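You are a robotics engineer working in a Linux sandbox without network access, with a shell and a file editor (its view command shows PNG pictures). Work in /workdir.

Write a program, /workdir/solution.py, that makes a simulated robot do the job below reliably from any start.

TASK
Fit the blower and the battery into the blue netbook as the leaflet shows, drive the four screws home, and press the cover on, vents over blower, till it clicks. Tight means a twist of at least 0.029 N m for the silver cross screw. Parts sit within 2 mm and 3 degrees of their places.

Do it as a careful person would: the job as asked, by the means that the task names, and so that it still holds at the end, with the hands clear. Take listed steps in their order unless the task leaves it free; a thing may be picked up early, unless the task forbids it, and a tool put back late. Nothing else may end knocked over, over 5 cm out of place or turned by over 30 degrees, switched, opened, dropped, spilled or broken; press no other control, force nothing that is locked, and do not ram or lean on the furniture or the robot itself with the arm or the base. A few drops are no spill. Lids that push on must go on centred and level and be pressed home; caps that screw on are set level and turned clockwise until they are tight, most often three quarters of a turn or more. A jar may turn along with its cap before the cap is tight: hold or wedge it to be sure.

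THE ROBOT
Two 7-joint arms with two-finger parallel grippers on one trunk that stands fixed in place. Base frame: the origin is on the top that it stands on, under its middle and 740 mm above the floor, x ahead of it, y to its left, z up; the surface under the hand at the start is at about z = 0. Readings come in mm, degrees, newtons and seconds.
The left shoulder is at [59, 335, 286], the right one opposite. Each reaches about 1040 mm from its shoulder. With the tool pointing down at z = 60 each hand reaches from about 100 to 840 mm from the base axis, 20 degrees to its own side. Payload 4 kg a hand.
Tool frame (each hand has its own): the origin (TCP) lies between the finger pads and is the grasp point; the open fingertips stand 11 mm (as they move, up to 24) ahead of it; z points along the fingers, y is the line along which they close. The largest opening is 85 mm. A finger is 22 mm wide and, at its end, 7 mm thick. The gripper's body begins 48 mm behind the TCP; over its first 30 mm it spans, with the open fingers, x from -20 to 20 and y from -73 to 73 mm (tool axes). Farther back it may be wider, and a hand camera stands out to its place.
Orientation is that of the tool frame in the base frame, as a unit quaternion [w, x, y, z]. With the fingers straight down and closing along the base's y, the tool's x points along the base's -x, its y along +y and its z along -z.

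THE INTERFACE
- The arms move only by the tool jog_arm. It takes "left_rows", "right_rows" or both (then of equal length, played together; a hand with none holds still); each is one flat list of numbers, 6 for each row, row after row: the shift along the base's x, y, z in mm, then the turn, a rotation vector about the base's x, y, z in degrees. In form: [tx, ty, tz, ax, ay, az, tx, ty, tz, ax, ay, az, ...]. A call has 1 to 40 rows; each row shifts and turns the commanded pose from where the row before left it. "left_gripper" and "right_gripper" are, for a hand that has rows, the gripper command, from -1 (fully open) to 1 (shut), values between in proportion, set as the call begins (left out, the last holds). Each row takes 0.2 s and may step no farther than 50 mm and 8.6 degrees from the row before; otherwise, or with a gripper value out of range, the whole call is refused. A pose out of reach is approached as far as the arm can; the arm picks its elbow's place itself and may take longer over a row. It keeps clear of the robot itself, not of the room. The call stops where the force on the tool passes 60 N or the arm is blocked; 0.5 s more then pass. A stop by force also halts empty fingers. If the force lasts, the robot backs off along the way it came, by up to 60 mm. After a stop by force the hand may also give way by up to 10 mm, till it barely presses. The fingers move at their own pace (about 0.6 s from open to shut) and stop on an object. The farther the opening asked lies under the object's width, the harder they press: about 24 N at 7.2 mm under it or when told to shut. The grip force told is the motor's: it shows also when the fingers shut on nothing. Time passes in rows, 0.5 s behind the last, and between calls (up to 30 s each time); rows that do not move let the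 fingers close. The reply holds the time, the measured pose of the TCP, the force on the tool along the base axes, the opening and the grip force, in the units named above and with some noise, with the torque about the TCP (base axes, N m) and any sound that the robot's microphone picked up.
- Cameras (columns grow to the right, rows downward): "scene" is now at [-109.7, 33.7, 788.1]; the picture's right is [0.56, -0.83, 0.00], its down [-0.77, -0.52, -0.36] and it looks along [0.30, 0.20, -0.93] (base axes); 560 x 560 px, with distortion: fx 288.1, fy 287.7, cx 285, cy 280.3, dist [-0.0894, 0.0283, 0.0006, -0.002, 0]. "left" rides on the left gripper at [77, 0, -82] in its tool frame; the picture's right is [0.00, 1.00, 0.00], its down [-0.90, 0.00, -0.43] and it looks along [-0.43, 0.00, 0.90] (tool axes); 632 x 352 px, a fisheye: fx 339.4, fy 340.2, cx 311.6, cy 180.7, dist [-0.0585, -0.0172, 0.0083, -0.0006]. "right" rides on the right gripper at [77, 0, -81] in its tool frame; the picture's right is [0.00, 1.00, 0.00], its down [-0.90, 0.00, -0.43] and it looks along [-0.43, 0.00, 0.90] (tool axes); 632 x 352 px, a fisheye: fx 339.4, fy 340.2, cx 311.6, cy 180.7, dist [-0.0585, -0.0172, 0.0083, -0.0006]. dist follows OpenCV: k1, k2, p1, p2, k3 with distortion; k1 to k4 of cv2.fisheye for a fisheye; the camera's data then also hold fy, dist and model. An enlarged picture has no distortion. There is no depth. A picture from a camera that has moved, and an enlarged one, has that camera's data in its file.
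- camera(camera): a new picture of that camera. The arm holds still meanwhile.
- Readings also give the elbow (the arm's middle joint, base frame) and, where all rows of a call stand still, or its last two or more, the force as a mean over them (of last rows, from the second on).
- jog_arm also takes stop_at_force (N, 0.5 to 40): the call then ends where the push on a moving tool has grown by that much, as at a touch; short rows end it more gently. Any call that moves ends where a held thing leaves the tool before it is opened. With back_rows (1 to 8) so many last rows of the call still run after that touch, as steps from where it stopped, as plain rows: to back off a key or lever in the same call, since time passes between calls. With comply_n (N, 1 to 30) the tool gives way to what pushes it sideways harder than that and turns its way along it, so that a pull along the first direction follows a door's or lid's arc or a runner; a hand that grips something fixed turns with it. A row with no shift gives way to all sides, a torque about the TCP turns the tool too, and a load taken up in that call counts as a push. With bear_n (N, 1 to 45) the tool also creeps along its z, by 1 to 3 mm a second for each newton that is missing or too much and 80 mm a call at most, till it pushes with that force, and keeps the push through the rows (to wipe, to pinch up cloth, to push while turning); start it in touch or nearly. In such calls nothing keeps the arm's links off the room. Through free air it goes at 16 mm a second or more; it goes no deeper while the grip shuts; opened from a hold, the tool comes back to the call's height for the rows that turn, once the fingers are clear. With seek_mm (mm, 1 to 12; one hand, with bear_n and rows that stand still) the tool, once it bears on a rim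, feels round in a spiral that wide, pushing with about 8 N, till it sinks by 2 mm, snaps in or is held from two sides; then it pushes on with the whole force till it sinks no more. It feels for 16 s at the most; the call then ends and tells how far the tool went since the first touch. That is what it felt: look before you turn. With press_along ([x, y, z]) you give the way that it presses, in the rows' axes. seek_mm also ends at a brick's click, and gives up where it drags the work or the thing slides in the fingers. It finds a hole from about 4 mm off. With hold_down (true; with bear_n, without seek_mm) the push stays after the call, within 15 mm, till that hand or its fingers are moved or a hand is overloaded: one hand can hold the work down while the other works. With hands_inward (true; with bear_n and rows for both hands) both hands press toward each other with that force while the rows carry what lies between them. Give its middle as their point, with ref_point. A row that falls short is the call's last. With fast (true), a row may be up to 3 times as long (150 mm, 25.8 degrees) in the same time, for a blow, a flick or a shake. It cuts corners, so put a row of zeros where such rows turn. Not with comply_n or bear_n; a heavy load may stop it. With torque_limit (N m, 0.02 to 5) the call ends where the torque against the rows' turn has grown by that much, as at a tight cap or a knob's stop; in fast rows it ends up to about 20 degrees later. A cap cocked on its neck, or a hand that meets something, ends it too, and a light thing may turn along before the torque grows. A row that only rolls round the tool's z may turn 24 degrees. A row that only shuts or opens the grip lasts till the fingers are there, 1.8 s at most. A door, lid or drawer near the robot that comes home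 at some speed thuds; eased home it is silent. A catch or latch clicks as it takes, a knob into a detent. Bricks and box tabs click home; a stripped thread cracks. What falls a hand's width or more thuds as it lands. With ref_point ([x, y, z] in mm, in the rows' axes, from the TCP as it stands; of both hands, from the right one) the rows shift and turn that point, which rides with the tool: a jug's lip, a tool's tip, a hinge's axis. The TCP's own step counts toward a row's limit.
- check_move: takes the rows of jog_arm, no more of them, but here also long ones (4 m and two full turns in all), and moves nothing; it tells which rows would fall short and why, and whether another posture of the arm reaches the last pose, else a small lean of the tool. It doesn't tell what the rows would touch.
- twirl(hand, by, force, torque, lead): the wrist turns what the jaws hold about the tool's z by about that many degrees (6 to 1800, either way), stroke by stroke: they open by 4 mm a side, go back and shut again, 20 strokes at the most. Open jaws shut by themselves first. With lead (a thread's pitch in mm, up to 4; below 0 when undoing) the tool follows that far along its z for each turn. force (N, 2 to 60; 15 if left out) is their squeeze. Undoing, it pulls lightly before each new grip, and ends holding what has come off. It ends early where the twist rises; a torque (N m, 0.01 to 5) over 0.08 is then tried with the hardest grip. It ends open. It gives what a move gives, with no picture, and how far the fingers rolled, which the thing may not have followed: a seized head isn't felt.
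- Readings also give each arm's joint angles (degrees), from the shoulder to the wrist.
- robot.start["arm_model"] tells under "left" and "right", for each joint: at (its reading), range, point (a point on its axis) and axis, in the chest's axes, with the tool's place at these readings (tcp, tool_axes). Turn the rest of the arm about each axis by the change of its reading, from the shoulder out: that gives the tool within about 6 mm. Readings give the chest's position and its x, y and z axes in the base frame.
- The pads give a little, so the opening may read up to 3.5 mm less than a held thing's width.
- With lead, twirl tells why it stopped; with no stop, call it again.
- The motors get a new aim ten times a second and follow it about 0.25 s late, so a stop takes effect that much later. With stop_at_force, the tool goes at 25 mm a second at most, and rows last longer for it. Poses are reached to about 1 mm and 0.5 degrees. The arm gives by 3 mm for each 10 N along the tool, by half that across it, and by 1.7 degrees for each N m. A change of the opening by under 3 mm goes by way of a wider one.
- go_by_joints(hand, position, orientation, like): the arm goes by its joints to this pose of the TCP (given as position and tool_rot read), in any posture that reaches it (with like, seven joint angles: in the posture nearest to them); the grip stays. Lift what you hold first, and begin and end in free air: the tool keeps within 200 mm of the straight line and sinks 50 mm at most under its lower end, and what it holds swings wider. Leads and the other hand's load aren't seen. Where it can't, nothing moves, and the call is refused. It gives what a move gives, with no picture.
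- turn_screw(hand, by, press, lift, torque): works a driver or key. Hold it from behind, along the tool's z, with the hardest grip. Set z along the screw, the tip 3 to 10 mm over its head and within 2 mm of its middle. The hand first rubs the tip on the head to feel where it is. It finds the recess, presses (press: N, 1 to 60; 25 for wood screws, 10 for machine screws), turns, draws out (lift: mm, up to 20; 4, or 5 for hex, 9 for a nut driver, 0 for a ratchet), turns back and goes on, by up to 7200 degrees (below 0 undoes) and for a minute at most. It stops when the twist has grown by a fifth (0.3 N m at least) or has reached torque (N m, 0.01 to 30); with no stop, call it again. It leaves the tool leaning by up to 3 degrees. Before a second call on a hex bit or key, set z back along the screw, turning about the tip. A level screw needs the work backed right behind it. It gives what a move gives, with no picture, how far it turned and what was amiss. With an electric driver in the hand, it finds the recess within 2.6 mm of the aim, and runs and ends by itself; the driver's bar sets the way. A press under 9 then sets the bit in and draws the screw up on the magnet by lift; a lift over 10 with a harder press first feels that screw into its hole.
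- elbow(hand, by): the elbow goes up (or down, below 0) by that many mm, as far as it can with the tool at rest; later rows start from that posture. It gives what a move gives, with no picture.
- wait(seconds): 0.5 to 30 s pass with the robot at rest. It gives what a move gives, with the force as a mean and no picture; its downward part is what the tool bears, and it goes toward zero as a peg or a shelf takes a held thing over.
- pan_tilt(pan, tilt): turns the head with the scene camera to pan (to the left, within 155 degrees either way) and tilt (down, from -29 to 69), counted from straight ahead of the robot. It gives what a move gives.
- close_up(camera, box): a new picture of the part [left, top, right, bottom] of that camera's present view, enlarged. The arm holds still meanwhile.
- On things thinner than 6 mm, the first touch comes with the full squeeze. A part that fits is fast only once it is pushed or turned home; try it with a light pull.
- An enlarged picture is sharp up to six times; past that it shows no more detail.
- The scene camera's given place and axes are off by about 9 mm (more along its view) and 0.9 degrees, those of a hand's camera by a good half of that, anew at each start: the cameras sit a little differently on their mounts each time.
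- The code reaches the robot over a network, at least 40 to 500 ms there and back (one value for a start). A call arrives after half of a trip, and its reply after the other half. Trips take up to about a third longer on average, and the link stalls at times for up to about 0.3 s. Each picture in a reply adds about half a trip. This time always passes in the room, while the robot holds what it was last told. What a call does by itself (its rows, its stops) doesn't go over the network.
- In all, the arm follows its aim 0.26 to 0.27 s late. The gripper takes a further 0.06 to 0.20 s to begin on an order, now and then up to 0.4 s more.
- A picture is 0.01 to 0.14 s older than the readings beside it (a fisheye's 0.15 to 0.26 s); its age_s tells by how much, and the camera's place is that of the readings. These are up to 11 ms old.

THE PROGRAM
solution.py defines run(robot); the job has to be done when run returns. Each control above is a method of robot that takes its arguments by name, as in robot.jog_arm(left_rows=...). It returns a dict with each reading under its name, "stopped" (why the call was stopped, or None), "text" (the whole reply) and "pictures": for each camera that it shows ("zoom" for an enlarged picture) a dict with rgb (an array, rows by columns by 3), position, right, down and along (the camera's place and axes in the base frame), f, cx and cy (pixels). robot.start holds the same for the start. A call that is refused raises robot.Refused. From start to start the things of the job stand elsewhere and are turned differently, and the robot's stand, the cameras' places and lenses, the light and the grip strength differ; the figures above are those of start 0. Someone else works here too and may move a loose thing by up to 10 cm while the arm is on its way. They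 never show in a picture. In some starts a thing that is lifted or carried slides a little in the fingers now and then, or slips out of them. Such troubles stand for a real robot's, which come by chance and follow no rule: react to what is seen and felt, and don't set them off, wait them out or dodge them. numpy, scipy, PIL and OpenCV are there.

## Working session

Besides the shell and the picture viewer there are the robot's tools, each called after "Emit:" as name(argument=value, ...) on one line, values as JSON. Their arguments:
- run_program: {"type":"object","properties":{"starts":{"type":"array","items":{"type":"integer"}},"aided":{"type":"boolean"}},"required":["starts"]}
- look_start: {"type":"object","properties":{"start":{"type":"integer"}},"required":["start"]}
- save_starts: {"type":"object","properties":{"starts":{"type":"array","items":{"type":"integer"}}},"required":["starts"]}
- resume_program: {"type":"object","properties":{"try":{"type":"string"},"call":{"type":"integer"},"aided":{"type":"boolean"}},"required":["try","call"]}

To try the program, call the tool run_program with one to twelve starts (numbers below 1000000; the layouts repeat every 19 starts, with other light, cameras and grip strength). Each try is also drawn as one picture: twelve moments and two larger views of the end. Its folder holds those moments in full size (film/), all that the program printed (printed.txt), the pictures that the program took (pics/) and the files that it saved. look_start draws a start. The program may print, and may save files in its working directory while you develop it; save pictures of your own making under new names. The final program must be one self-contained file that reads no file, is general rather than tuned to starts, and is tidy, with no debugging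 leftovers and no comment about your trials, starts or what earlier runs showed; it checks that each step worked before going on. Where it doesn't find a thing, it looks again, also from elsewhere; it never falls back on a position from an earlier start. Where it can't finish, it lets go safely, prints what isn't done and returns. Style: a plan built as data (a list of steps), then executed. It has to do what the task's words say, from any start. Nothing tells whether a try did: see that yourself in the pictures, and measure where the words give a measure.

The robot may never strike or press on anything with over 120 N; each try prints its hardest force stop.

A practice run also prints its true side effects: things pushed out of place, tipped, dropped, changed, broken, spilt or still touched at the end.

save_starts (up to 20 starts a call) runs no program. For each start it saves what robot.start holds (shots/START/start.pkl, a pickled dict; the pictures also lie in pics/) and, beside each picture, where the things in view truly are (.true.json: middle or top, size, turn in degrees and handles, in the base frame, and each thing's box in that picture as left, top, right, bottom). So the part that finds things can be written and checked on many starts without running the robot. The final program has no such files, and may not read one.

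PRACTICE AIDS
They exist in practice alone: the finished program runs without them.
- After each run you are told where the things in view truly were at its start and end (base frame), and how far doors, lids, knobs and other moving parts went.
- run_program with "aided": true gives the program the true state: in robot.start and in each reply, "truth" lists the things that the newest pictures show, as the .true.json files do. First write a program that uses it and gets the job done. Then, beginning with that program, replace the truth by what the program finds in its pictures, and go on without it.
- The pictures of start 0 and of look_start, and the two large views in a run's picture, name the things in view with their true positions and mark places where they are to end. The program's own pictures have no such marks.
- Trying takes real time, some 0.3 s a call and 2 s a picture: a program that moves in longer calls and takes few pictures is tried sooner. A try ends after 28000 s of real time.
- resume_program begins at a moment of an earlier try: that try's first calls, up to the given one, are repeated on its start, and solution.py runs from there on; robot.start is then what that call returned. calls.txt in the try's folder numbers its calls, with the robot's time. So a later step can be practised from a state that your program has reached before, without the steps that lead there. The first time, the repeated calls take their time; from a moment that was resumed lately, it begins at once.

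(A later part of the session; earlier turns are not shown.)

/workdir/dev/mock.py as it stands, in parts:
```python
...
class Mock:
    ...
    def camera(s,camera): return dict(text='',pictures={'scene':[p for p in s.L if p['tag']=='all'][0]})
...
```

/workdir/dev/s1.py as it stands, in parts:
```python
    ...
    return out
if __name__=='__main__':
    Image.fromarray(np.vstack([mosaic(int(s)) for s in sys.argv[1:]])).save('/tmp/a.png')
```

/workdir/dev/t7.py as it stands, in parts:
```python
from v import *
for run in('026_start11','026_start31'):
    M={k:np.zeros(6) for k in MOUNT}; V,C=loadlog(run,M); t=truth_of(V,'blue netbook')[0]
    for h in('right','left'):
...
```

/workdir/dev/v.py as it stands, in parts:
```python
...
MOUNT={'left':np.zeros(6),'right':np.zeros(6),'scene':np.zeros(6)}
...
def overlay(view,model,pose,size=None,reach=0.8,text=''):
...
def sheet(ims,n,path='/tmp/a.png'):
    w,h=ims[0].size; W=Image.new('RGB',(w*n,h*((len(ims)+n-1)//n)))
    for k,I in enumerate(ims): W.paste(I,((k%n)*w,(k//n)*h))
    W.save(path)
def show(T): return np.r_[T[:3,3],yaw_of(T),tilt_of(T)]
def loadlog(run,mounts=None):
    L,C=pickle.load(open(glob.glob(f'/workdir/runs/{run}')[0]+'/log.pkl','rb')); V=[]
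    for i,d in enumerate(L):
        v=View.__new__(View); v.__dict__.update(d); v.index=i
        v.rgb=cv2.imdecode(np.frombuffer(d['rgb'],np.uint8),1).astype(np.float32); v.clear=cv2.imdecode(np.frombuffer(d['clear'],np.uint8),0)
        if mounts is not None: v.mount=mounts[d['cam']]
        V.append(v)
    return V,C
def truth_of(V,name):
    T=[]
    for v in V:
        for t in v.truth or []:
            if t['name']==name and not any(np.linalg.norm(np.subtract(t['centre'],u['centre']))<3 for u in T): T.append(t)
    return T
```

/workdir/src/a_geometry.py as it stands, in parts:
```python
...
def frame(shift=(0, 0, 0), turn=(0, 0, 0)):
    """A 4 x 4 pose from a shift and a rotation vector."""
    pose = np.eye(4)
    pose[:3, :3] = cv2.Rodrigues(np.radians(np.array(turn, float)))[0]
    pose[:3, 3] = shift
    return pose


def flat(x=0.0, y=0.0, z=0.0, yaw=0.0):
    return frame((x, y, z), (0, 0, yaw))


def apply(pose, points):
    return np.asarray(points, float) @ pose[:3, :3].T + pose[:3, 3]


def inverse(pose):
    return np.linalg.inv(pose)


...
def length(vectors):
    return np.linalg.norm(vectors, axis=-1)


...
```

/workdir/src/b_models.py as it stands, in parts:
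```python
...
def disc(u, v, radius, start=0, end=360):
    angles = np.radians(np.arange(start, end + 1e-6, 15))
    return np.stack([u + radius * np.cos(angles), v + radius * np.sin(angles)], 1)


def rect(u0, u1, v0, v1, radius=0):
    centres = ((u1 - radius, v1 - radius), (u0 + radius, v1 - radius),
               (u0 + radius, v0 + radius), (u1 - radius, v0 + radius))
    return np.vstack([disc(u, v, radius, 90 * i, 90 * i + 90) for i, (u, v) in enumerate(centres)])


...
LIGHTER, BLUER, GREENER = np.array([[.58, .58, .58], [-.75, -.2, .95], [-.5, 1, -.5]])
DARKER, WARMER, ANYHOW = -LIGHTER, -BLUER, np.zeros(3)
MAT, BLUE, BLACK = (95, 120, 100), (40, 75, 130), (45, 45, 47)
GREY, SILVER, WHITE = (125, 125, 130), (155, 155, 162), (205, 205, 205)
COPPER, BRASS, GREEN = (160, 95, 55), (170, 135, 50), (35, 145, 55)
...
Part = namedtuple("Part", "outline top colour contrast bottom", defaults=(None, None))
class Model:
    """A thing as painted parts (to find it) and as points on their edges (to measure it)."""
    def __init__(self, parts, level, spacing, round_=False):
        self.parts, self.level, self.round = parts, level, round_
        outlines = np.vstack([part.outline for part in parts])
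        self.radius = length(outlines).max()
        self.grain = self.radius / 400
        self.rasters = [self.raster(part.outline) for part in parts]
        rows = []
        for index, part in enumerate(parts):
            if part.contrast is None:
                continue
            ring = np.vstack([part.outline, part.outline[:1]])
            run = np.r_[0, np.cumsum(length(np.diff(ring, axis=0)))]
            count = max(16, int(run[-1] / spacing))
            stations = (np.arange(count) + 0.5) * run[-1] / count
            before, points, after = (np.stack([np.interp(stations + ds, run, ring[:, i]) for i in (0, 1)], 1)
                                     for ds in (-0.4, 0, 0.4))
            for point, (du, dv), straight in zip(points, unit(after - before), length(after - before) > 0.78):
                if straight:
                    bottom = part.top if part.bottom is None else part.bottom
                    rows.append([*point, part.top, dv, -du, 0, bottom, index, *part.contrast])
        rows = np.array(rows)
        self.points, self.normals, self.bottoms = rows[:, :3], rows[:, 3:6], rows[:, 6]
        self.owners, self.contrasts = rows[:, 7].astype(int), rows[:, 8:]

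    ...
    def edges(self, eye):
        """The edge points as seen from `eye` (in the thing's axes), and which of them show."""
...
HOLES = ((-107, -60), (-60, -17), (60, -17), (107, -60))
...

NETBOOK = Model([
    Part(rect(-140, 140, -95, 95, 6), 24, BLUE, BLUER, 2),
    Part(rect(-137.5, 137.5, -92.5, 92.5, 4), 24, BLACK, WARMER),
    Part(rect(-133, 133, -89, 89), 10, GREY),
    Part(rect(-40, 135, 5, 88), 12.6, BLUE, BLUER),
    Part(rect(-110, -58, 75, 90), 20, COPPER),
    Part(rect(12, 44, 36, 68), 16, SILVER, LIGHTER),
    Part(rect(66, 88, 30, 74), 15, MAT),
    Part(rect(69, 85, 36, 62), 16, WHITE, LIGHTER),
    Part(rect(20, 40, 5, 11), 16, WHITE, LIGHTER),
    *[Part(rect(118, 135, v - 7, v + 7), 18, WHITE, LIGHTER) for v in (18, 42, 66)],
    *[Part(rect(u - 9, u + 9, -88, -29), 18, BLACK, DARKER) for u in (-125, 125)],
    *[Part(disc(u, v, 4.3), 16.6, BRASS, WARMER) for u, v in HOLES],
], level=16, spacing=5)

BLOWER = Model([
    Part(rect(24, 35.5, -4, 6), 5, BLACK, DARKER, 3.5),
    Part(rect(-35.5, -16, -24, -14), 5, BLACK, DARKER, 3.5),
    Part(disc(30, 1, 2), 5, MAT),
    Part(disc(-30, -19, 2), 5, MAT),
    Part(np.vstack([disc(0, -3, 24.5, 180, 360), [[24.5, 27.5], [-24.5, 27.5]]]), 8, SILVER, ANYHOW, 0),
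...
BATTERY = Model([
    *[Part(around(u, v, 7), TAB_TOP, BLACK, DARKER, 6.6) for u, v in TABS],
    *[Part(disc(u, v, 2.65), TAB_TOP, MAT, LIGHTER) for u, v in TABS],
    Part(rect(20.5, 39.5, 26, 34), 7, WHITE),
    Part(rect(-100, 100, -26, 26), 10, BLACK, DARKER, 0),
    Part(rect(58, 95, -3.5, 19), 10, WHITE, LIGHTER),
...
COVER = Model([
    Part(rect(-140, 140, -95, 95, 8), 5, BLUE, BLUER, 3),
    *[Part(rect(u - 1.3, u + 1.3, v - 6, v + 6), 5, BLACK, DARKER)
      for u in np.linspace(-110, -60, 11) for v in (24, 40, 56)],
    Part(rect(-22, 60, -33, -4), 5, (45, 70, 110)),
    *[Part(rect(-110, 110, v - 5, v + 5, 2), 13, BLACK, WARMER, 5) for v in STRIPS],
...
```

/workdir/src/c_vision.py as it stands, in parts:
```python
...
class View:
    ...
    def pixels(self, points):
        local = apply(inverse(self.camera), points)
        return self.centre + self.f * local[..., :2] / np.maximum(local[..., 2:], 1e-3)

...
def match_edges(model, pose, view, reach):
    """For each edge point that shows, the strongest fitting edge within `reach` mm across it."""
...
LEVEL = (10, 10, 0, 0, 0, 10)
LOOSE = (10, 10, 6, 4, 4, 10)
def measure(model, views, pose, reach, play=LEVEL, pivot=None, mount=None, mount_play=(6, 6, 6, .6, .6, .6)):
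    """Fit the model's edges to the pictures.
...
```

View /tmp/a.png

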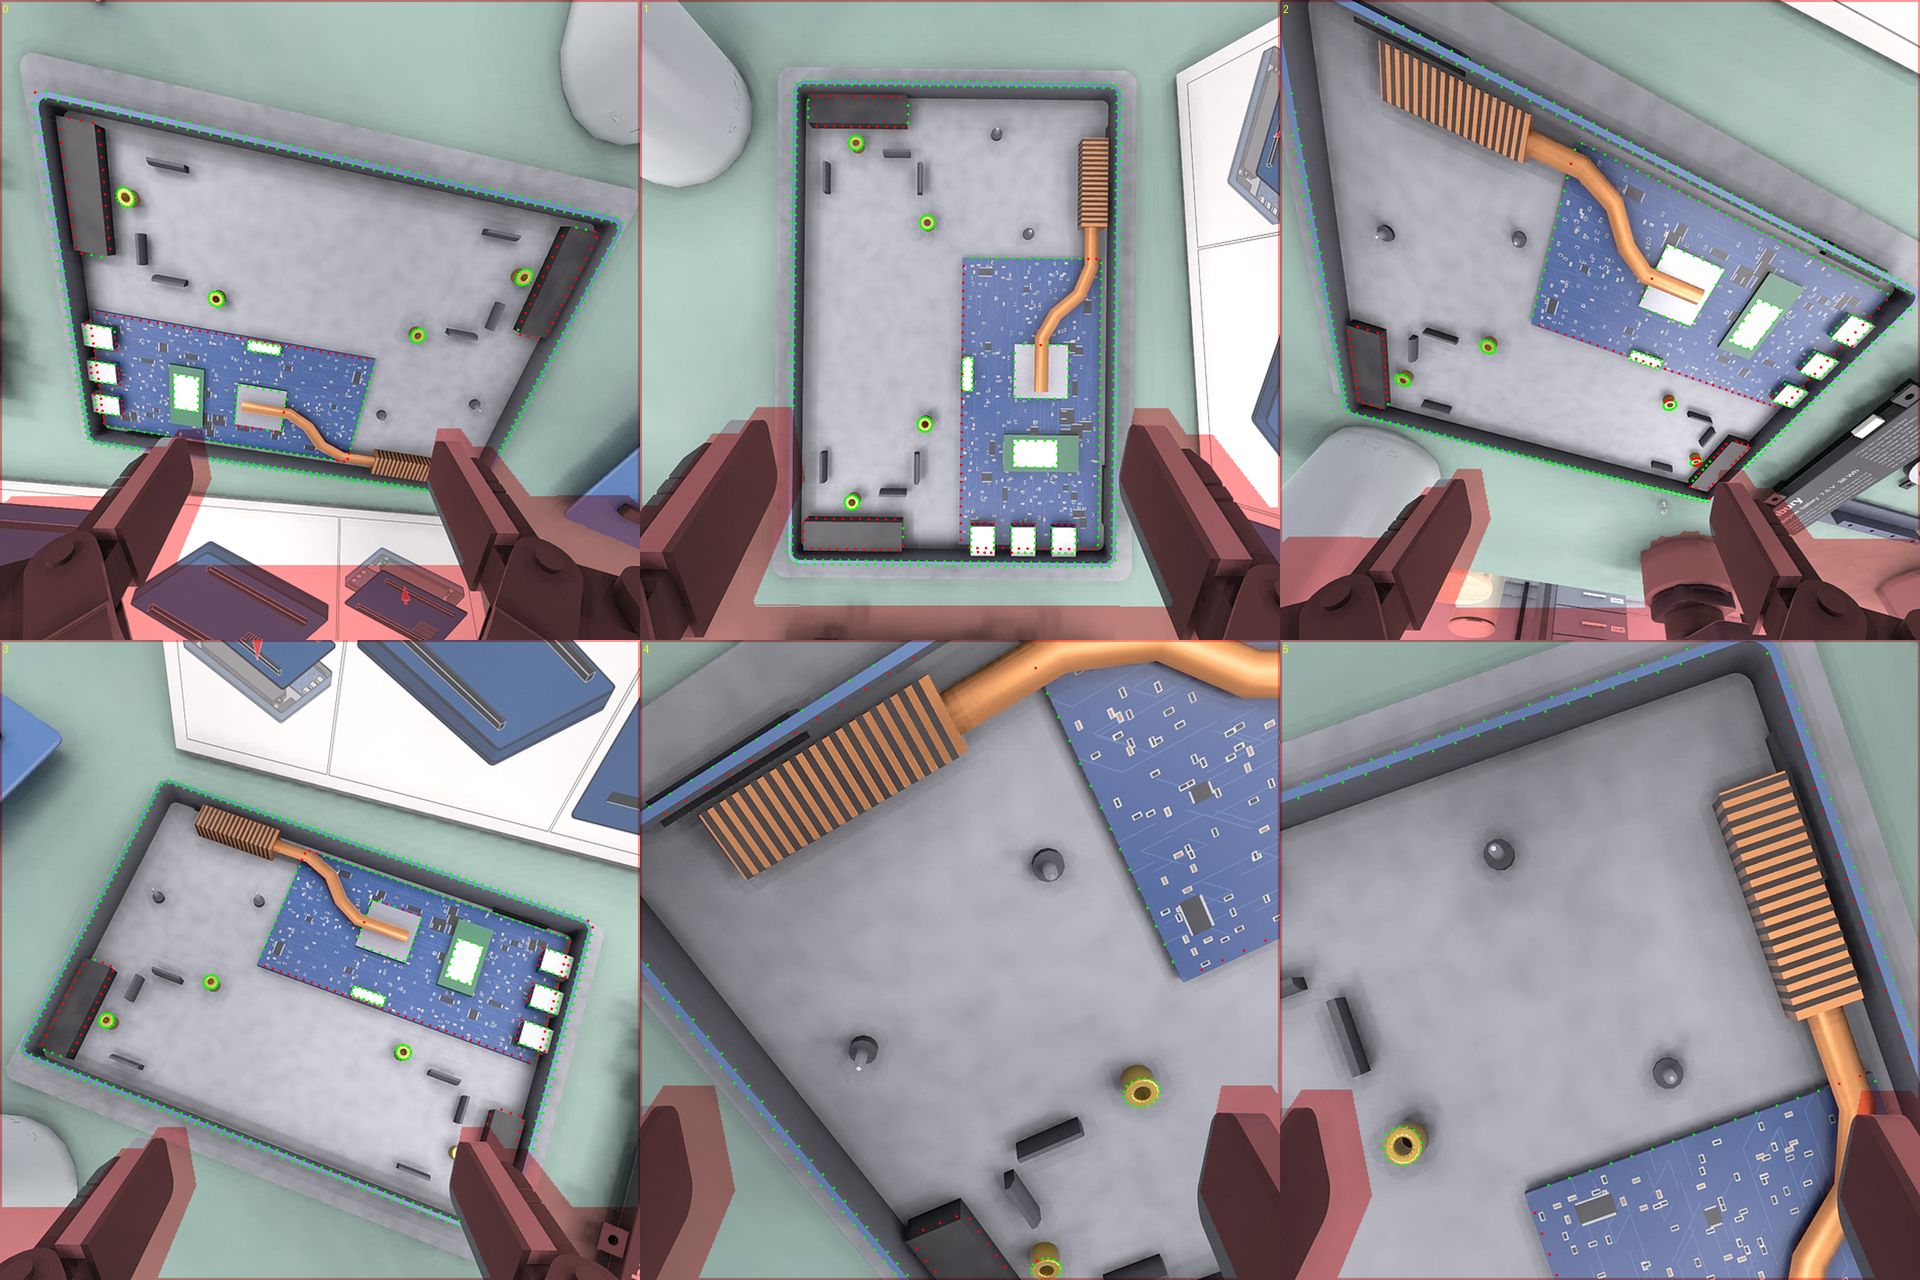

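```bash
cd /workdir/dev; cat > refine.py <<'E'
from v import *
def part_report(model,sets,reach=2.0,which=None):
    """sets: list of (pose, views). suggests the sides and heights of each part"""
    rows={}
    for pose,views in sets:
        for v in views:
            eye=apply(inverse(pose),v.camera[:3,3]); pts,shown=model.edges(eye)
            m=match_edges(model,pose,v,reach)
            idx=[int(np.argmin(length(pts-p)+1e3*~shown)) for p in m.points]
            for i,p,u,a,f in zip(idx,m.points,m.pixels,m.across,m.found):
                if not f: continue
                n=model.normals[i]; r=lambda q:((v.pixels(apply(pose,q))-u)*a).sum()
                r0=r(p); gn=r(p+0.1*n)-r0; gz=r(p+(0,0,.1))-r0; low=p[2]<model.points[i,2]-1e-6
                rows.setdefault(model.owners[i],[]).append([*(10*gn*np.r_[max(-n[0],0)**2,max(n[0],0)**2,max(-n[1],0)**2,max(n[1],0)**2]),10*gz*(not low),10*gz*low,r0])
    for k in sorted(rows):
        if which and k not in which: continue
        R=np.array(rows[k]); s=least_squares(lambda x:np.r_[R[:,:6]@x+R[:,6],0.03*x],np.zeros(6),loss='cauchy',f_scale=0.25); x=s.x
        p=model.parts[k]; lo,hi=p.outline.min(0),p.outline.max(0)
        print(k,len(R),'u %.2f %.2f v %.2f %.2f top %.2f'%(lo[0]-x[0],hi[0]+x[1],lo[1]-x[2],hi[1]+x[3],p.top+x[4]),'bottom %.2f'%(p.bottom+x[5]) if p.bottom is not None else '','d',x,'mad %.2f'%np.median(np.abs(s.fun[:-6])))
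def calibrated(run):
    M={k:np.zeros(6) for k in MOUNT}; V,C=loadlog(run,M); t=truth_of(V,'blue netbook')[0]; P=flat(*t['centre'][:2],0,-90); out=[]
    for h in('right','left'):
        W=[v for v in V if v.tag=='nb' and v.cam==h]
        f=measure(NETBOOK,W,P,8,play=(10,10,ZPLAY,0,0,5),mount=M[h]); print(run,h,show(f.pose),np.round(f[1:],2),M[h]); out.append((f.pose,W))
    return V,out
ZPLAY=1
if __name__=='__main__':
    sets=[]
    for run in('026_start11','026_start31'): sets+=calibrated(run)[1]
    part_report(NETBOOK,sets,float(sys.argv[1]))
E
python3 refine.py 3
```

```text
026_start11 right [234.85 200.35  -0.31 -89.99   0.  ] [0.72 0.43] [-3.22  3.25  5.22  0.29  0.22 -0.63]
026_start11 left [234.78 200.33  -0.3  -89.87   0.  ] [0.8 0.9] [-0.29  3.87 -0.12 -0.66 -0.09 -0.14]
026_start31 right [285.07 199.57  -0.58 -90.01   0.  ] [0.74 0.43] [ 0.81  2.39  3.65  0.01 -0.15  0.07]
026_start31 left [285.09 199.6   -0.72 -90.05   0.  ] [0.81 0.9 ] [ 4.22 -0.02 -2.68  0.09 -0.13  0.28]
0 3465 u -139.79 139.83 v -94.91 94.92 top 24.14 bottom 5.08 d [-0.21 -0.17 -0.09 -0.08  0.14  3.08] mad 0.13
1 3506 u -137.86 137.80 v -92.79 92.83 top 23.62  d [ 0.36  0.3   0.29  0.33 -0.38  0.  ] mad 0.14
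3 1876 u -39.96 133.00 v 3.98 87.96 top 12.75  d [-0.04 -2.    1.02 -0.04  0.15  0.  ] mad 0.11
5 510 u 11.99 44.05 v 35.96 68.00 top 14.96  d [ 0.01  0.05  0.04  0.   -1.04  0.  ] mad 0.11
7 376 u 68.82 85.03 v 35.86 62.05 top 15.76  d [ 0.18  0.03  0.14  0.05 -0.24  0.  ] mad 0.14
8 396 u 19.91 40.10 v 4.96 11.14 top 15.86  d [ 0.09  0.1   0.04  0.14 -0.14  0.  ] mad 0.11
9 387 u 119.77 134.94 v 10.89 25.14 top 18.29  d [-1.77 -0.06  0.11  0.14  0.29  0.  ] mad 0.17
10 384 u 119.79 135.05 v 34.87 49.13 top 18.29  d [-1.79  0.05  0.13  0.13  0.29  0.  ] mad 0.18
11 342 u 119.82 135.26 v 58.87 73.11 top 18.26  d [-1.82  0.26  0.13  0.11  0.26  0.  ] mad 0.18
12 517 u -137.06 -114.98 v -87.97 -29.15 top 17.61  d [ 3.06  1.02 -0.03 -0.15 -0.39  0.  ] mad 0.50
13 333 u 114.77 137.00 v -90.33 -28.66 top 18.24  d [1.23 3.   2.33 0.34 0.24 0.  ] mad 0.66
14 357 u -111.04 -102.51 v -64.07 -55.69 top 16.55  d [-0.26  0.19 -0.23  0.01 -0.05  0.  ] mad 0.15
15 447 u -64.05 -55.66 v -21.10 -12.80 top 16.55  d [-0.25  0.04 -0.2  -0.1  -0.05  0.  ] mad 0.11
16 423 u 55.72 64.25 v -21.17 -12.74 top 16.52  d [-0.02 -0.05 -0.13 -0.04 -0.08  0.  ] mad 0.14
17 328 u 102.67 111.20 v -64.07 -55.70 top 16.68  d [ 0.03 -0.1  -0.23  0.    0.08  0.  ] mad 0.19
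```

```bash
cd /workdir/src; python3 - <<'E'
s=open('b_models.py').read()
old=s[s.index("NETBOOK = Model(["):s.index("BLOWER = Model")]
new='''NETBOOK = Model([
    Part(rect(-139.9, 139.9, -94.9, 94.9, 6), 24, BLUE, BLUER, 4.5),
    Part(rect(-137.8, 137.8, -92.8, 92.8, 4), 23.6, BLACK, WARMER),
    Part(rect(-133, 133, -89, 89), 10, GREY),
    Part(rect(-40, 133, 4, 88), 12.6, BLUE, BLUER),
    Part(rect(-110, -58, 75, 90), 20, COPPER),
    Part(rect(12, 44, 36, 68), 14.8, SILVER, LIGHTER),
    Part(rect(66, 88, 30, 74), 15, MAT),
    Part(rect(68.9, 85.1, 35.9, 62.1), 15.6, WHITE, LIGHTER),
    Part(rect(19.9, 40.1, 4.9, 11.1), 15.6, WHITE, LIGHTER),
    *[Part(rect(119.9, 135.1, v - 7.1, v + 7.1), 18.1, WHITE, LIGHTER) for v in (18, 42, 66)],
    *[Part(rect(u - 9, u + 9, -88, -29), 18, BLACK) for u in (-125, 125)],
    *[Part(disc(u, v, 4.2), 16.4, BRASS, WARMER) for u, v in HOLES],
], level=16, spacing=5)

'''
open('b_models.py','w').write(s.replace(old,new))
E
cd ../dev; cat > t8.py <<'E'
from refine import *
D={run:calibrated(run) for run in('026_start11','026_start31')}
if 'n' in sys.argv[1]: part_report(NETBOOK,sum([d[1] for d in D.values()],[]),1.2)
ims=[]
for key,tag,name,model,off in (('b','blower','netbook blower',BLOWER,(0,0,-4)),('a','battery','flat netbook battery',BATTERY,(0,-7,-5)),('c','cover','blue netbook cover',COVER,(0,0,-7))):
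    if key not in sys.argv[1]: continue
    sets=[]
    for run,(V,_) in D.items():
        t=truth_of(V,name)[0]; P=flat(*t['centre'],t['yaw'])@frame(off); W=[v for v in V if v.tag==tag]
        f=measure(model,W,P,4,play=LOOSE); print(tag,show(P),show(f.pose),np.round(f[1:],2)); sets.append((f.pose,W))
        for v in W:
            g=measure(model,[v],f.pose,2,play=LOOSE); print('    single',show(g.pose)-show(f.pose),np.round(g[1:],2))
        ims+=[overlay(v,model,f.pose,640) for v in W[1:3 if run[-2]=='1' else 2]]
    part_report(model,sets,float(sys.argv[2]),which=[0,1,2,3,16,17,18,31,32,33,35,36] if key=='c' else None)
sheet(ims,3)
E
rm -f /tmp/a.png; python3 t8.py nbac 2
```

```text
026_start11 right [234.87 200.35  -0.22 -89.99   0.  ] [0.89 0.43] [-3.15  3.18  5.22  0.27  0.2  -0.64]
026_start11 left [234.79 200.23  -0.18 -89.84   0.  ] [0.93 0.9 ] [-0.21  3.79 -0.2  -0.67 -0.1  -0.19]
026_start31 right [285.1  199.62  -0.4  -89.99   0.  ] [0.93 0.43] [ 0.9   2.41  3.58  0.03 -0.16  0.03]
026_start31 left [285.1  199.56  -0.28 -89.98   0.  ] [0.93 0.91] [ 4.23  0.02 -3.15  0.12 -0.1   0.21]
0 3542 u -139.85 139.87 v -94.96 94.95 top 23.98 bottom 4.71 d [-0.05 -0.03  0.06  0.05 -0.02  0.21] mad 0.12
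1 3546 u -137.92 137.87 v -92.84 92.85 top 23.49  d [ 0.12  0.07  0.04  0.05 -0.11  0.  ] mad 0.12
3 1928 u -39.99 132.96 v 3.97 87.98 top 12.64  d [-0.01 -0.04  0.03 -0.02  0.04  0.  ] mad 0.09
5 518 u 11.98 44.05 v 35.96 68.02 top 14.77  d [ 0.02  0.05  0.04  0.02 -0.03  0.  ] mad 0.09
7 377 u 68.87 85.07 v 35.89 62.08 top 15.55  d [ 0.03 -0.03  0.01 -0.02 -0.05  0.  ] mad 0.09
8 402 u 19.90 40.13 v 4.94 11.12 top 15.69  d [-0.    0.03 -0.04  0.02  0.09  0.  ] mad 0.10
9 365 u 119.85 135.00 v 10.89 25.15 top 18.13  d [ 0.05 -0.1   0.01  0.05  0.03  0.  ] mad 0.14
10 372 u 119.85 135.00 v 34.88 49.15 top 18.16  d [ 0.05 -0.1   0.02  0.05  0.06  0.  ] mad 0.15
11 329 u 119.86 135.14 v 58.88 73.13 top 18.11  d [0.04 0.04 0.02 0.03 0.01 0.  ] mad 0.12
14 358 u -111.10 -102.61 v -64.14 -55.74 top 16.38  d [-0.1   0.19 -0.06  0.06 -0.02  0.  ] mad 0.13
15 448 u -64.07 -55.70 v -21.13 -12.82 top 16.43  d [-0.13  0.1  -0.07 -0.02  0.03  0.  ] mad 0.11
16 414 u 55.73 64.28 v -21.19 -12.78 top 16.39  d [ 0.07  0.08 -0.01  0.02 -0.01  0.  ] mad 0.14
17 324 u 102.73 111.20 v -64.11 -55.74 top 16.55  d [ 0.07  0.   -0.09  0.06  0.15  0.  ] mad 0.17
blower [ 236. -112.    0.  178.    0.] [ 235.92 -112.      0.14  177.97    0.88] [0.93 0.94]
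    single [-0.28 -0.02  0.71 -0.09  0.3 ] [0.94 0.94]
    single [-0.18  0.15  1.15  0.05 -0.06] [0.98 0.95]
    single [ 0.34 -0.05  0.17 -0.19  0.14] [0.91 0.94]
    single [-0.05  0.03  0.58  0.01 -0.28] [0.97 0.95]
blower [ 280. -200.    0.  124.    0.] [ 280.6  -200.18    0.33  124.15    0.8 ] [0.94 0.94]
    single [ 0.33  0.29 -0.54  0.22 -0.4 ] [0.97 0.94]
    single [-0.19 -0.09  0.54  0.09  0.05] [0.98 0.95]
    single [-0.03 -0.11  0.05  0.07  0.5 ] [0.93 0.93]
    single [0.1  0.01 0.01 0.1  0.12] [0.98 0.95]
0 115 u 24.00 35.72 v -4.23 6.12 top 4.40 bottom 4.96 d [ 0.    0.22  0.23  0.12 -0.6   1.46] mad 0.07
1 156 u -35.54 -15.79 v -24.19 -13.96 top 4.30 bottom 3.63 d [ 0.04  0.21  0.19  0.04 -0.7   0.13] mad 0.14
4 736 u -24.43 24.40 v -27.66 27.76 top 7.72 bottom 0.06 d [-0.07 -0.1   0.16  0.26 -0.28  0.06] mad 0.10
5 432 u -17.49 17.44 v -20.61 14.37 top 7.75  d [ 0.19  0.14  0.31  0.07 -0.25  0.  ] mad 0.10
6 168 u -6.87 6.72 v -9.88 3.70 top 8.43  d [ 0.07 -0.08  0.08 -0.1   0.43  0.  ] mad 0.10
battery [219.76 -28.    12.    -2.     0.  ] [220.03 -27.17  10.37  -1.49   0.33] [0.81 0.64]
    single [ 0.16 -0.03 -0.29  0.08  0.39] [0.82 0.94]
    single [ 0.19  0.6  -2.12 -0.02  6.81] [0.89 0.37]
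    single [ 0.17 -0.04 -0.04  0.01 -0.12] [0.84 0.95]
    single [ 0.37  0.39 -0.28  0.03  3.79] [0.89 0.33]
    single [ 0.67  0.31  0.39 -0.68  0.56] [0.65 0.9 ]
    single [ 0.18  0.23  0.61 -0.1   0.9 ] [0.8  0.48]
    single [ 0.03  0.1  -0.26 -0.    0.5 ] [0.86 0.8 ]
    single [ 0.32  0.33 -0.17  0.02  3.12] [0.9  0.37]
battery [270.76 -20.    12.    -2.     0.  ] [271.27 -20.37  10.55  -1.66   0.13] [0.76 0.65]
    single [ 0.21  0.43 -0.67  0.02  0.77] [0.84 0.95]
    single [ 0.29  1.16 -2.86 -0.03  6.96] [0.87 0.39]
    single [ 0.25 -0.13 -0.77 -0.01  0.02] [0.83 0.9 ]
    single [ 0.69 -0.22 -1.62  0.06  0.7 ] [0.9  0.37]
    single [-0.25 -0.54 -0.31  0.14  1.03] [0.57 0.92]
    single [-0.22  0.99  1.74 -0.46  1.12] [0.81 0.4 ]
    single [ 0.2   0.1  -0.54 -0.    0.04] [0.86 0.91]
    single [ 0.28  0.45 -0.35  0.05  3.47] [0.91 0.34]
0 86 u -113.90 -100.00 v -16.87 -2.95 top 9.54 bottom 8.46 d [-0.1   0.   -0.13  0.05  1.34  1.86] mad 0.10
1 142 u -66.92 -53.00 v 26.00 40.03 top 9.16 bottom 8.16 d [-0.08 -0.    0.    0.03  0.96  1.56] mad 0.16
2 108 u 53.29 67.11 v 26.00 39.92 top 9.09 bottom 8.10 d [-0.29  0.11 -0.   -0.08  0.89  1.5 ] mad 0.13
3 69 u 100.00 114.09 v -17.01 -3.06 top 9.13 bottom 8.48 d [ 0.    0.09  0.01 -0.06  0.93  1.88] mad 0.11
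4 123 u -109.02 -104.75 v -12.22 -7.68 top 8.89  d [-0.63 -0.4  -0.43 -0.33  0.69  0.  ] mad 0.20
5 161 u -61.96 -57.35 v 30.53 35.14 top 9.25  d [-0.69  0.   -0.18 -0.51  1.05  0.  ] mad 0.20
6 123 u 57.84 62.50 v 31.00 35.37 top 8.31  d [-0.49 -0.15 -0.65 -0.28  0.11  0.  ] mad 0.17
7 101 u 104.70 109.15 v -12.36 -7.73 top 9.13  d [-0.35 -0.5  -0.29 -0.38  0.93  0.  ] mad 0.14
9 1932 u -99.80 99.77 v -25.85 25.80 top 10.16 bottom -0.41 d [-0.2  -0.23 -0.15 -0.2   0.16 -0.41] mad 0.13
10 398 u 58.01 94.29 v -3.27 18.85 top 10.86  d [-0.01 -0.71 -0.23 -0.15  0.86  0.  ] mad 0.10
cover [284. 574.  16.  74.   0.] [283.96 574.02  16.07  74.55   0.21] [0.76 0.98]
    single [ 0.05  0.08 -0.19 -0.   -0.2 ] [0.7  0.98]
    single [-0.01 -0.03  0.16  0.   -0.03] [0.78 0.99]
    single [-0.01  1.31 -0.67  0.28  1.6 ] [0.81 0.97]
    single [-0.03 -0.06  0.32 -0.03 -0.08] [0.73 0.99]
cover [260. 551.  16. 142.   0.] [259.75 550.74  16.18 142.23   0.67] [0.79 0.98]
    single [-0.01  0.09 -0.6  -0.05 -0.42] [0.72 0.99]
    single [ 0.23 -0.04 -0.19 -0.01 -0.2 ] [0.81 0.99]
    single [-0.57  0.34 -0.19 -0.09  0.76] [0.83 0.98]
    single [-0.15 -0.28 -0.43 -0.04 -0.4 ] [0.71 0.98]
0 1364 u -139.75 140.11 v -95.02 94.93 top 4.81 bottom 3.00 d [-0.25  0.11  0.02 -0.07 -0.19  0.  ] mad 0.16
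1 112 u -112.45 -109.71 v 17.69 30.64 top 5.25  d [ 1.15 -1.01  0.31  0.64  0.25  0.  ] mad 0.10
2 112 u -112.44 -109.70 v 33.69 46.60 top 5.20  d [ 1.14 -1.    0.31  0.6   0.2   0.  ] mad 0.09
3 112 u -112.43 -109.69 v 49.69 62.58 top 5.13  d [ 1.13 -0.99  0.31  0.58  0.13  0.  ] mad 0.10
16 112 u -86.43 -83.74 v 17.71 30.56 top 5.32  d [ 0.13 -0.04  0.29  0.56  0.32  0.  ] mad 0.10
17 112 u -86.42 -83.73 v 33.71 46.56 top 5.26  d [ 0.12 -0.03  0.29  0.56  0.26  0.  ] mad 0.10
18 112 u -86.40 -83.72 v 49.70 62.58 top 5.21  d [ 0.1  -0.02  0.3   0.58  0.21  0.  ] mad 0.08
31 112 u -60.41 -57.73 v 17.64 30.54 top 5.45  d [-0.89  0.97  0.36  0.54  0.45  0.  ] mad 0.06
32 112 u -60.41 -57.73 v 33.68 46.57 top 5.36  d [-0.89  0.97  0.32  0.57  0.36  0.  ] mad 0.06
33 112 u -60.40 -57.72 v 49.68 62.54 top 5.32  d [-0.9   0.98  0.32  0.54  0.32  0.  ] mad 0.06
35 725 u -109.50 109.48 v 69.00 78.69 top 12.25 bottom 7.34 d [-0.5  -0.52 -0.5   0.19 -0.75  2.34] mad 0.18
36 728 u -109.84 110.09 v -70.97 -61.08 top 11.78 bottom 7.33 d [-0.16  0.09 -0.03 -0.08 -1.22  2.33] mad 0.15
```

View /tmp/a.png

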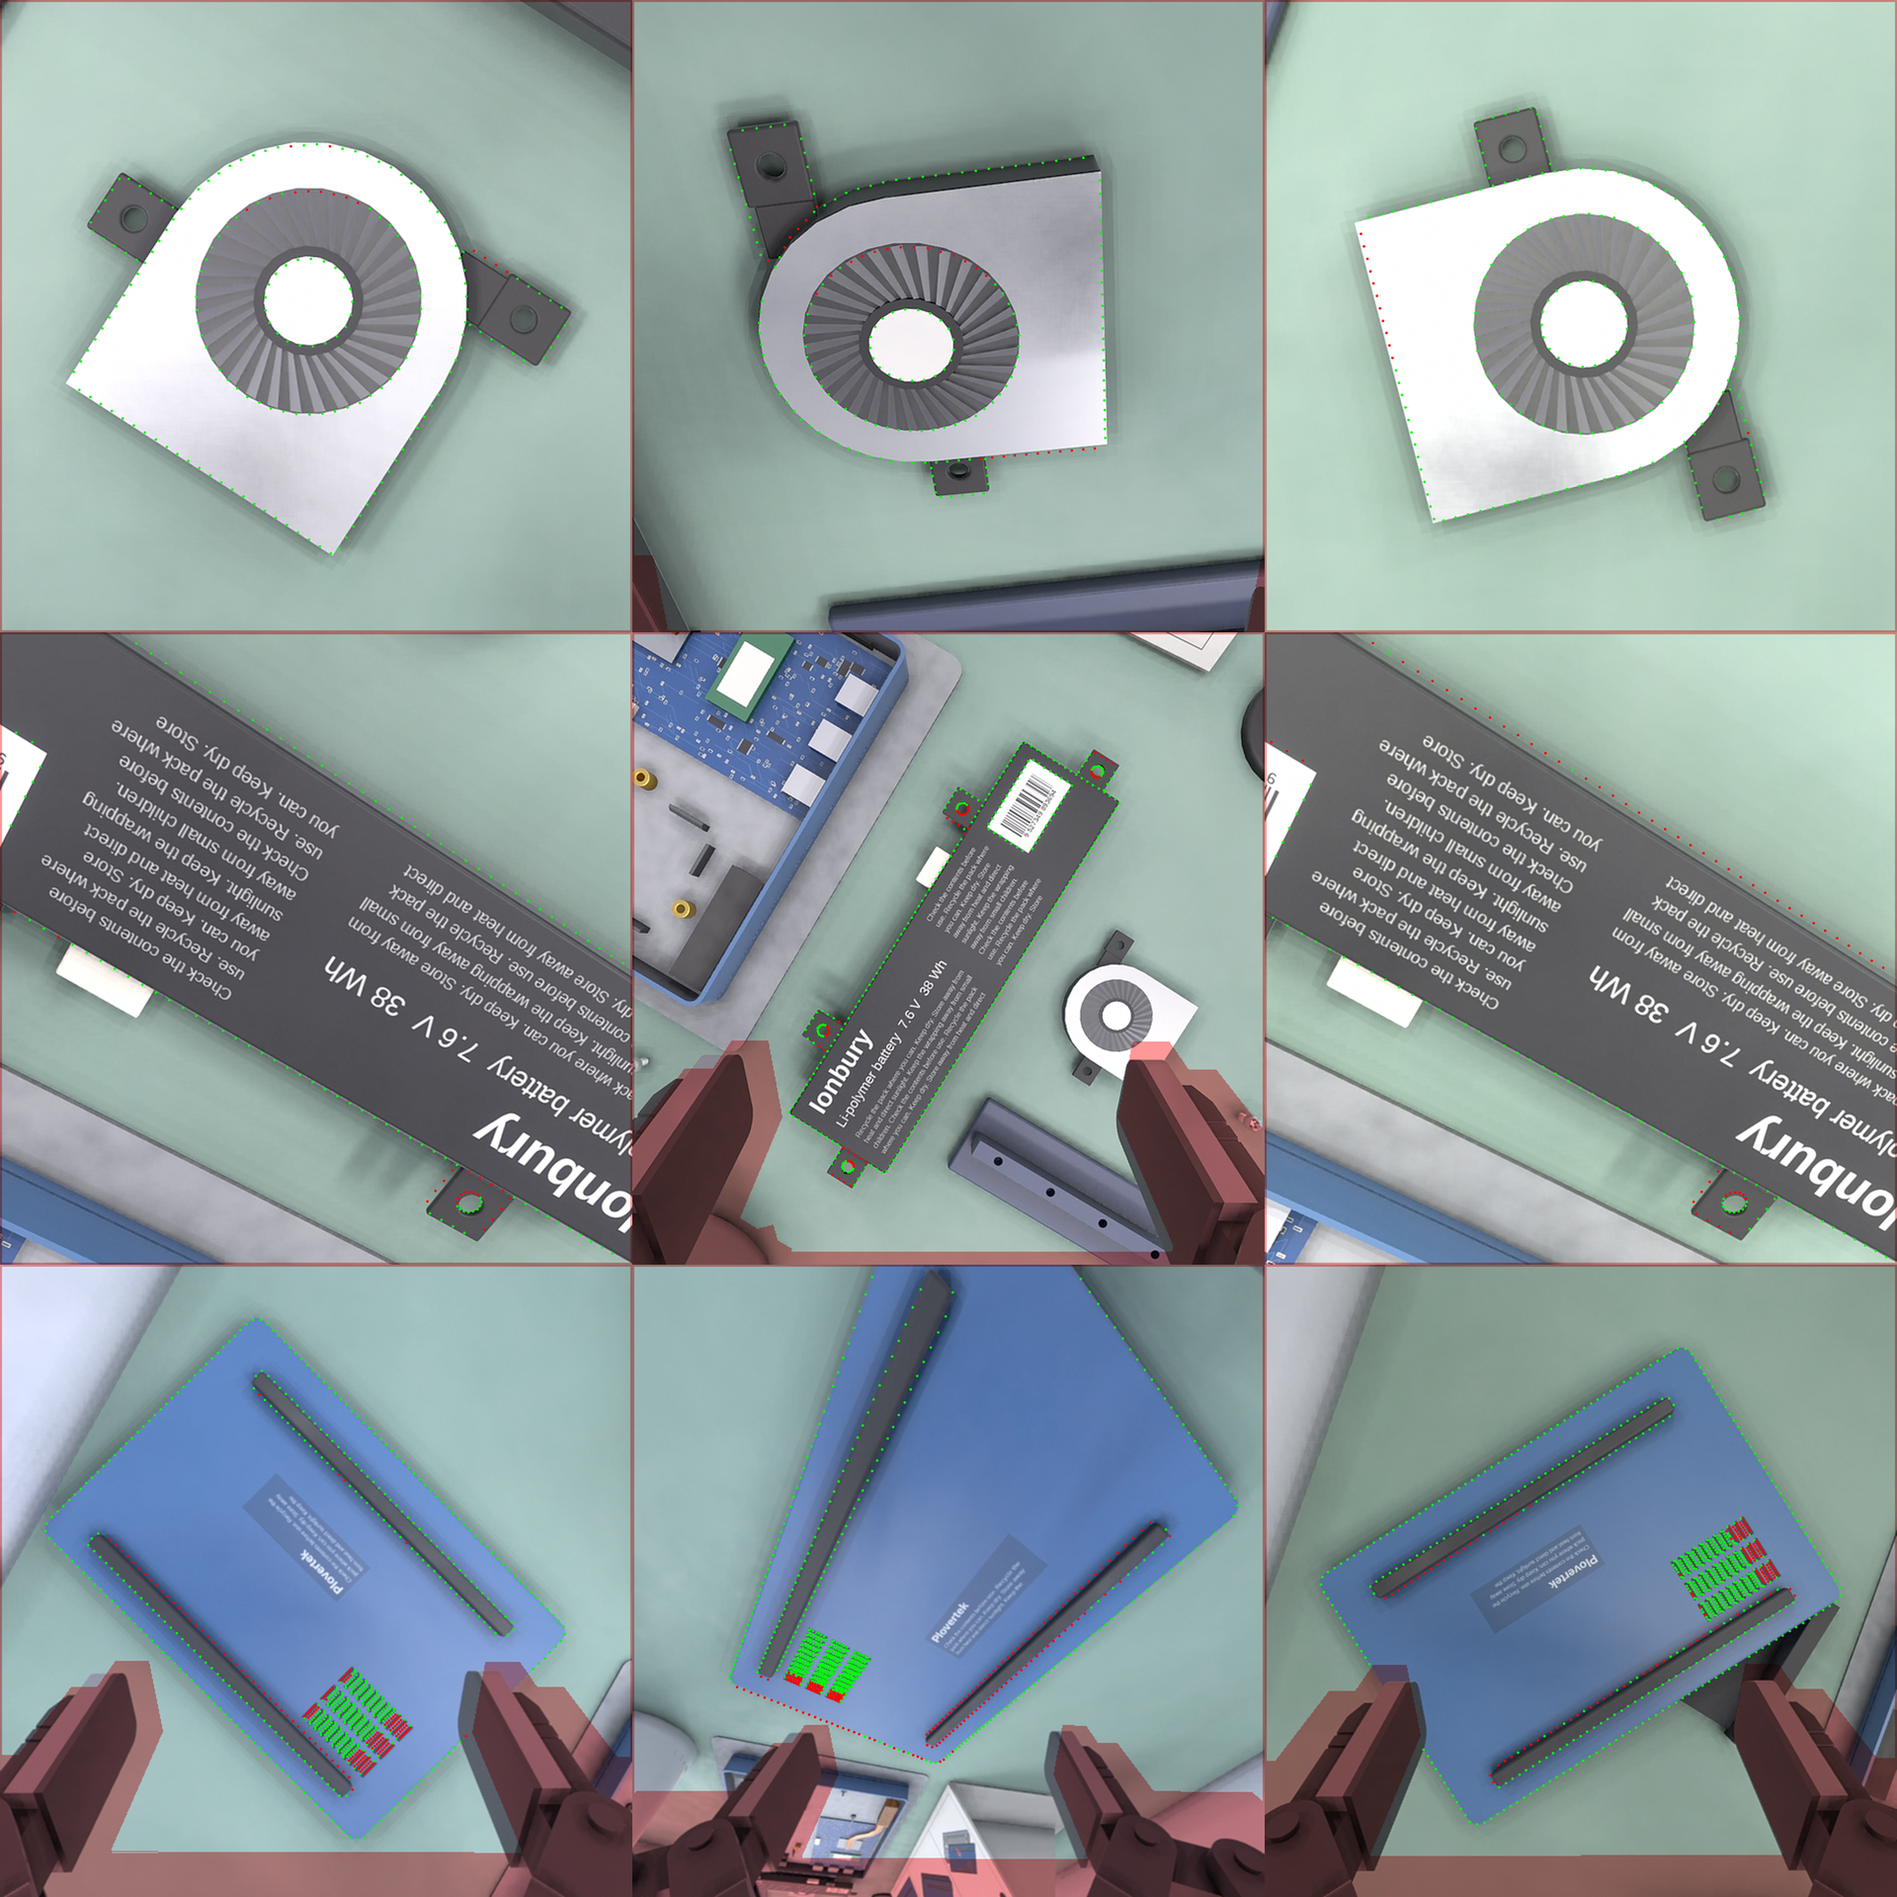

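```bash
cd /workdir/src; python3 - <<'E'
s=open('b_models.py').read()
s=s.replace("for u in np.linspace(-110, -60, 11) for v in (24, 40, 56)]","for u in np.linspace(-111, -59, 11) for v in (24, 40, 56)]").replace("u - 1.3, u + 1.3, v - 6, v + 6","u - 1.35, u + 1.35, v - 6.45, v + 6.45")
s=s.replace("count = max(16, int(run[-1] / spacing))","count = max(6, int(run[-1] / spacing))")
open('b_models.py','w').write(s)
E
cd ../dev; cat > t8.py <<'E'
from refine import *
D={run:calibrated(run) for run in('026_start11','026_start31')}
for key,tag,name,model,off in (('b','blower','netbook blower',BLOWER,(0,0,-4)),('a','battery','flat netbook battery',BATTERY,(0,-7,-5)),('c','cover','blue netbook cover',COVER,(0,0,-7))):
    if key not in sys.argv[1]: continue
    sets=[]
    for run,(V,o) in D.items():
        t=truth_of(V,name)[0]; P=flat(z=o[0][0][2,3])@flat(*t['centre'],t['yaw'])@frame(off); W=[v for v in V if v.tag==tag]
        f=measure(model,W,P,4,play=LEVEL); print(tag,show(P),show(f.pose),np.round(f[1:],2),t['foot_top_z']); sets.append((f.pose,W))
        if len(sys.argv)>3:
          g=measure(model,W,f.pose,2,play=LOOSE); print('    loose',show(g.pose)-show(f.pose),np.round(g[1:],2))
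          for v in W:
            g=measure(model,[v],f.pose,2,play=LOOSE); print('    single',show(g.pose)-show(f.pose),np.round(g[1:],2))
    part_report(model,sets,float(sys.argv[2]),which=[0,1,17,33,35,36] if key=='c' else None)
E
python3 t8.py bac 2 | tail -n +5
```

```text
blower [ 236.   -112.     -0.22  178.      0.  ] [ 235.89 -111.93   -0.22  178.02    0.  ] [0.92 0.94] [0.0, 8.0]
blower [ 280.  -200.    -0.4  124.     0. ] [ 280.65 -200.07   -0.4   124.28    0.  ] [0.83 0.94] [0.0, 8.0]
0 116 u 24.00 35.73 v -4.22 6.13 top 4.57 bottom 5.42 d [ 0.    0.23  0.22  0.13 -0.43  1.92] mad 0.09
1 156 u -35.59 -15.71 v -24.12 -13.86 top 4.96 bottom 4.55 d [ 0.09  0.29  0.12  0.14 -0.04  1.05] mad 0.16
4 736 u -24.46 24.43 v -27.57 27.82 top 8.24 bottom 0.94 d [-0.04 -0.07  0.07  0.32  0.24  0.94] mad 0.10
5 432 u -17.46 17.46 v -20.55 14.39 top 8.30  d [0.16 0.16 0.25 0.09 0.3  0.  ] mad 0.10
6 167 u -6.78 6.78 v -9.86 3.69 top 9.05  d [-0.02 -0.02  0.06 -0.11  1.05  0.  ] mad 0.09
battery [219.76 -28.    11.78  -2.     0.  ] [219.96 -27.09  11.78  -1.5    0.  ] [0.62 0.65] [12.0, 22.0]
battery [270.76 -20.    11.6   -2.     0.  ] [271.24 -20.22  11.6   -1.69   0.  ] [0.64 0.65] [12.0, 22.0]
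0 86 u -113.79 -100.00 v -17.04 -3.10 top 8.14 bottom 7.16 d [-0.21 -0.    0.04 -0.1  -0.06  0.56] mad 0.13
1 143 u -66.86 -52.92 v 26.00 39.87 top 8.01 bottom 7.11 d [-0.14  0.08  0.   -0.13 -0.19  0.51] mad 0.13
2 108 u 53.33 67.13 v 26.00 39.83 top 7.92 bottom 7.06 d [-0.33  0.13  0.   -0.17 -0.28  0.46] mad 0.12
3 69 u 100.00 114.16 v -17.05 -3.14 top 8.05 bottom 7.53 d [ 0.    0.16  0.05 -0.14 -0.15  0.93] mad 0.10
4 44 u -108.83 -104.59 v -12.37 -7.89 top 7.65  d [-0.82 -0.24 -0.28 -0.54 -0.55  0.  ] mad 0.13
5 65 u -61.84 -57.28 v 30.38 34.84 top 8.01  d [-0.81  0.07 -0.03 -0.81 -0.19  0.  ] mad 0.18
6 49 u 57.96 62.46 v 30.82 35.25 top 7.18  d [-0.61 -0.19 -0.47 -0.4  -1.02  0.  ] mad 0.21
7 34 u 104.70 109.12 v -12.46 -7.76 top 8.17  d [-0.35 -0.53 -0.19 -0.41 -0.03  0.  ] mad 0.09
9 1910 u -99.69 99.91 v -25.97 25.70 top 8.82 bottom -1.50 d [-0.31 -0.09 -0.03 -0.3  -1.18 -1.5 ] mad 0.15
10 397 u 58.06 94.38 v -3.35 18.73 top 9.64  d [-0.06 -0.62 -0.15 -0.27 -0.36  0.  ] mad 0.10
cover [284.   574.    15.78  74.     0.  ] [283.83 573.91  15.78  74.56   0.  ] [0.86 0.97] [16.0, 30.0]
cover [260.  551.   15.6 142.    0. ] [259.87 550.45  15.6  142.18   0.  ] [0.8  0.97] [16.0, 30.0]
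0 1364 u -139.75 140.02 v -94.94 94.87 top 5.41 bottom 3.00 d [-0.25  0.02 -0.06 -0.13  0.41  0.  ] mad 0.17
1 32 u -112.08 -109.37 v 17.55 30.45 top 6.83  d [-0.27  0.28  0.    0.    1.83  0.  ] mad 0.11
17 32 u -86.12 -83.47 v 33.55 46.45 top 6.71  d [-0.23  0.18  0.    0.    1.71  0.  ] mad 0.09
33 32 u -60.13 -57.48 v 49.55 62.45 top 6.63  d [-0.22  0.17  0.    0.    1.63  0.  ] mad 0.10
35 711 u -109.37 109.45 v 68.87 78.47 top 13.18 bottom 7.96 d [-0.63 -0.55 -0.37 -0.03  0.18  2.96] mad 0.16
36 728 u -109.74 110.18 v -71.15 -61.20 top 11.78 bottom 7.58 d [-0.26  0.18  0.15 -0.2  -1.22  2.58] mad 0.14
```

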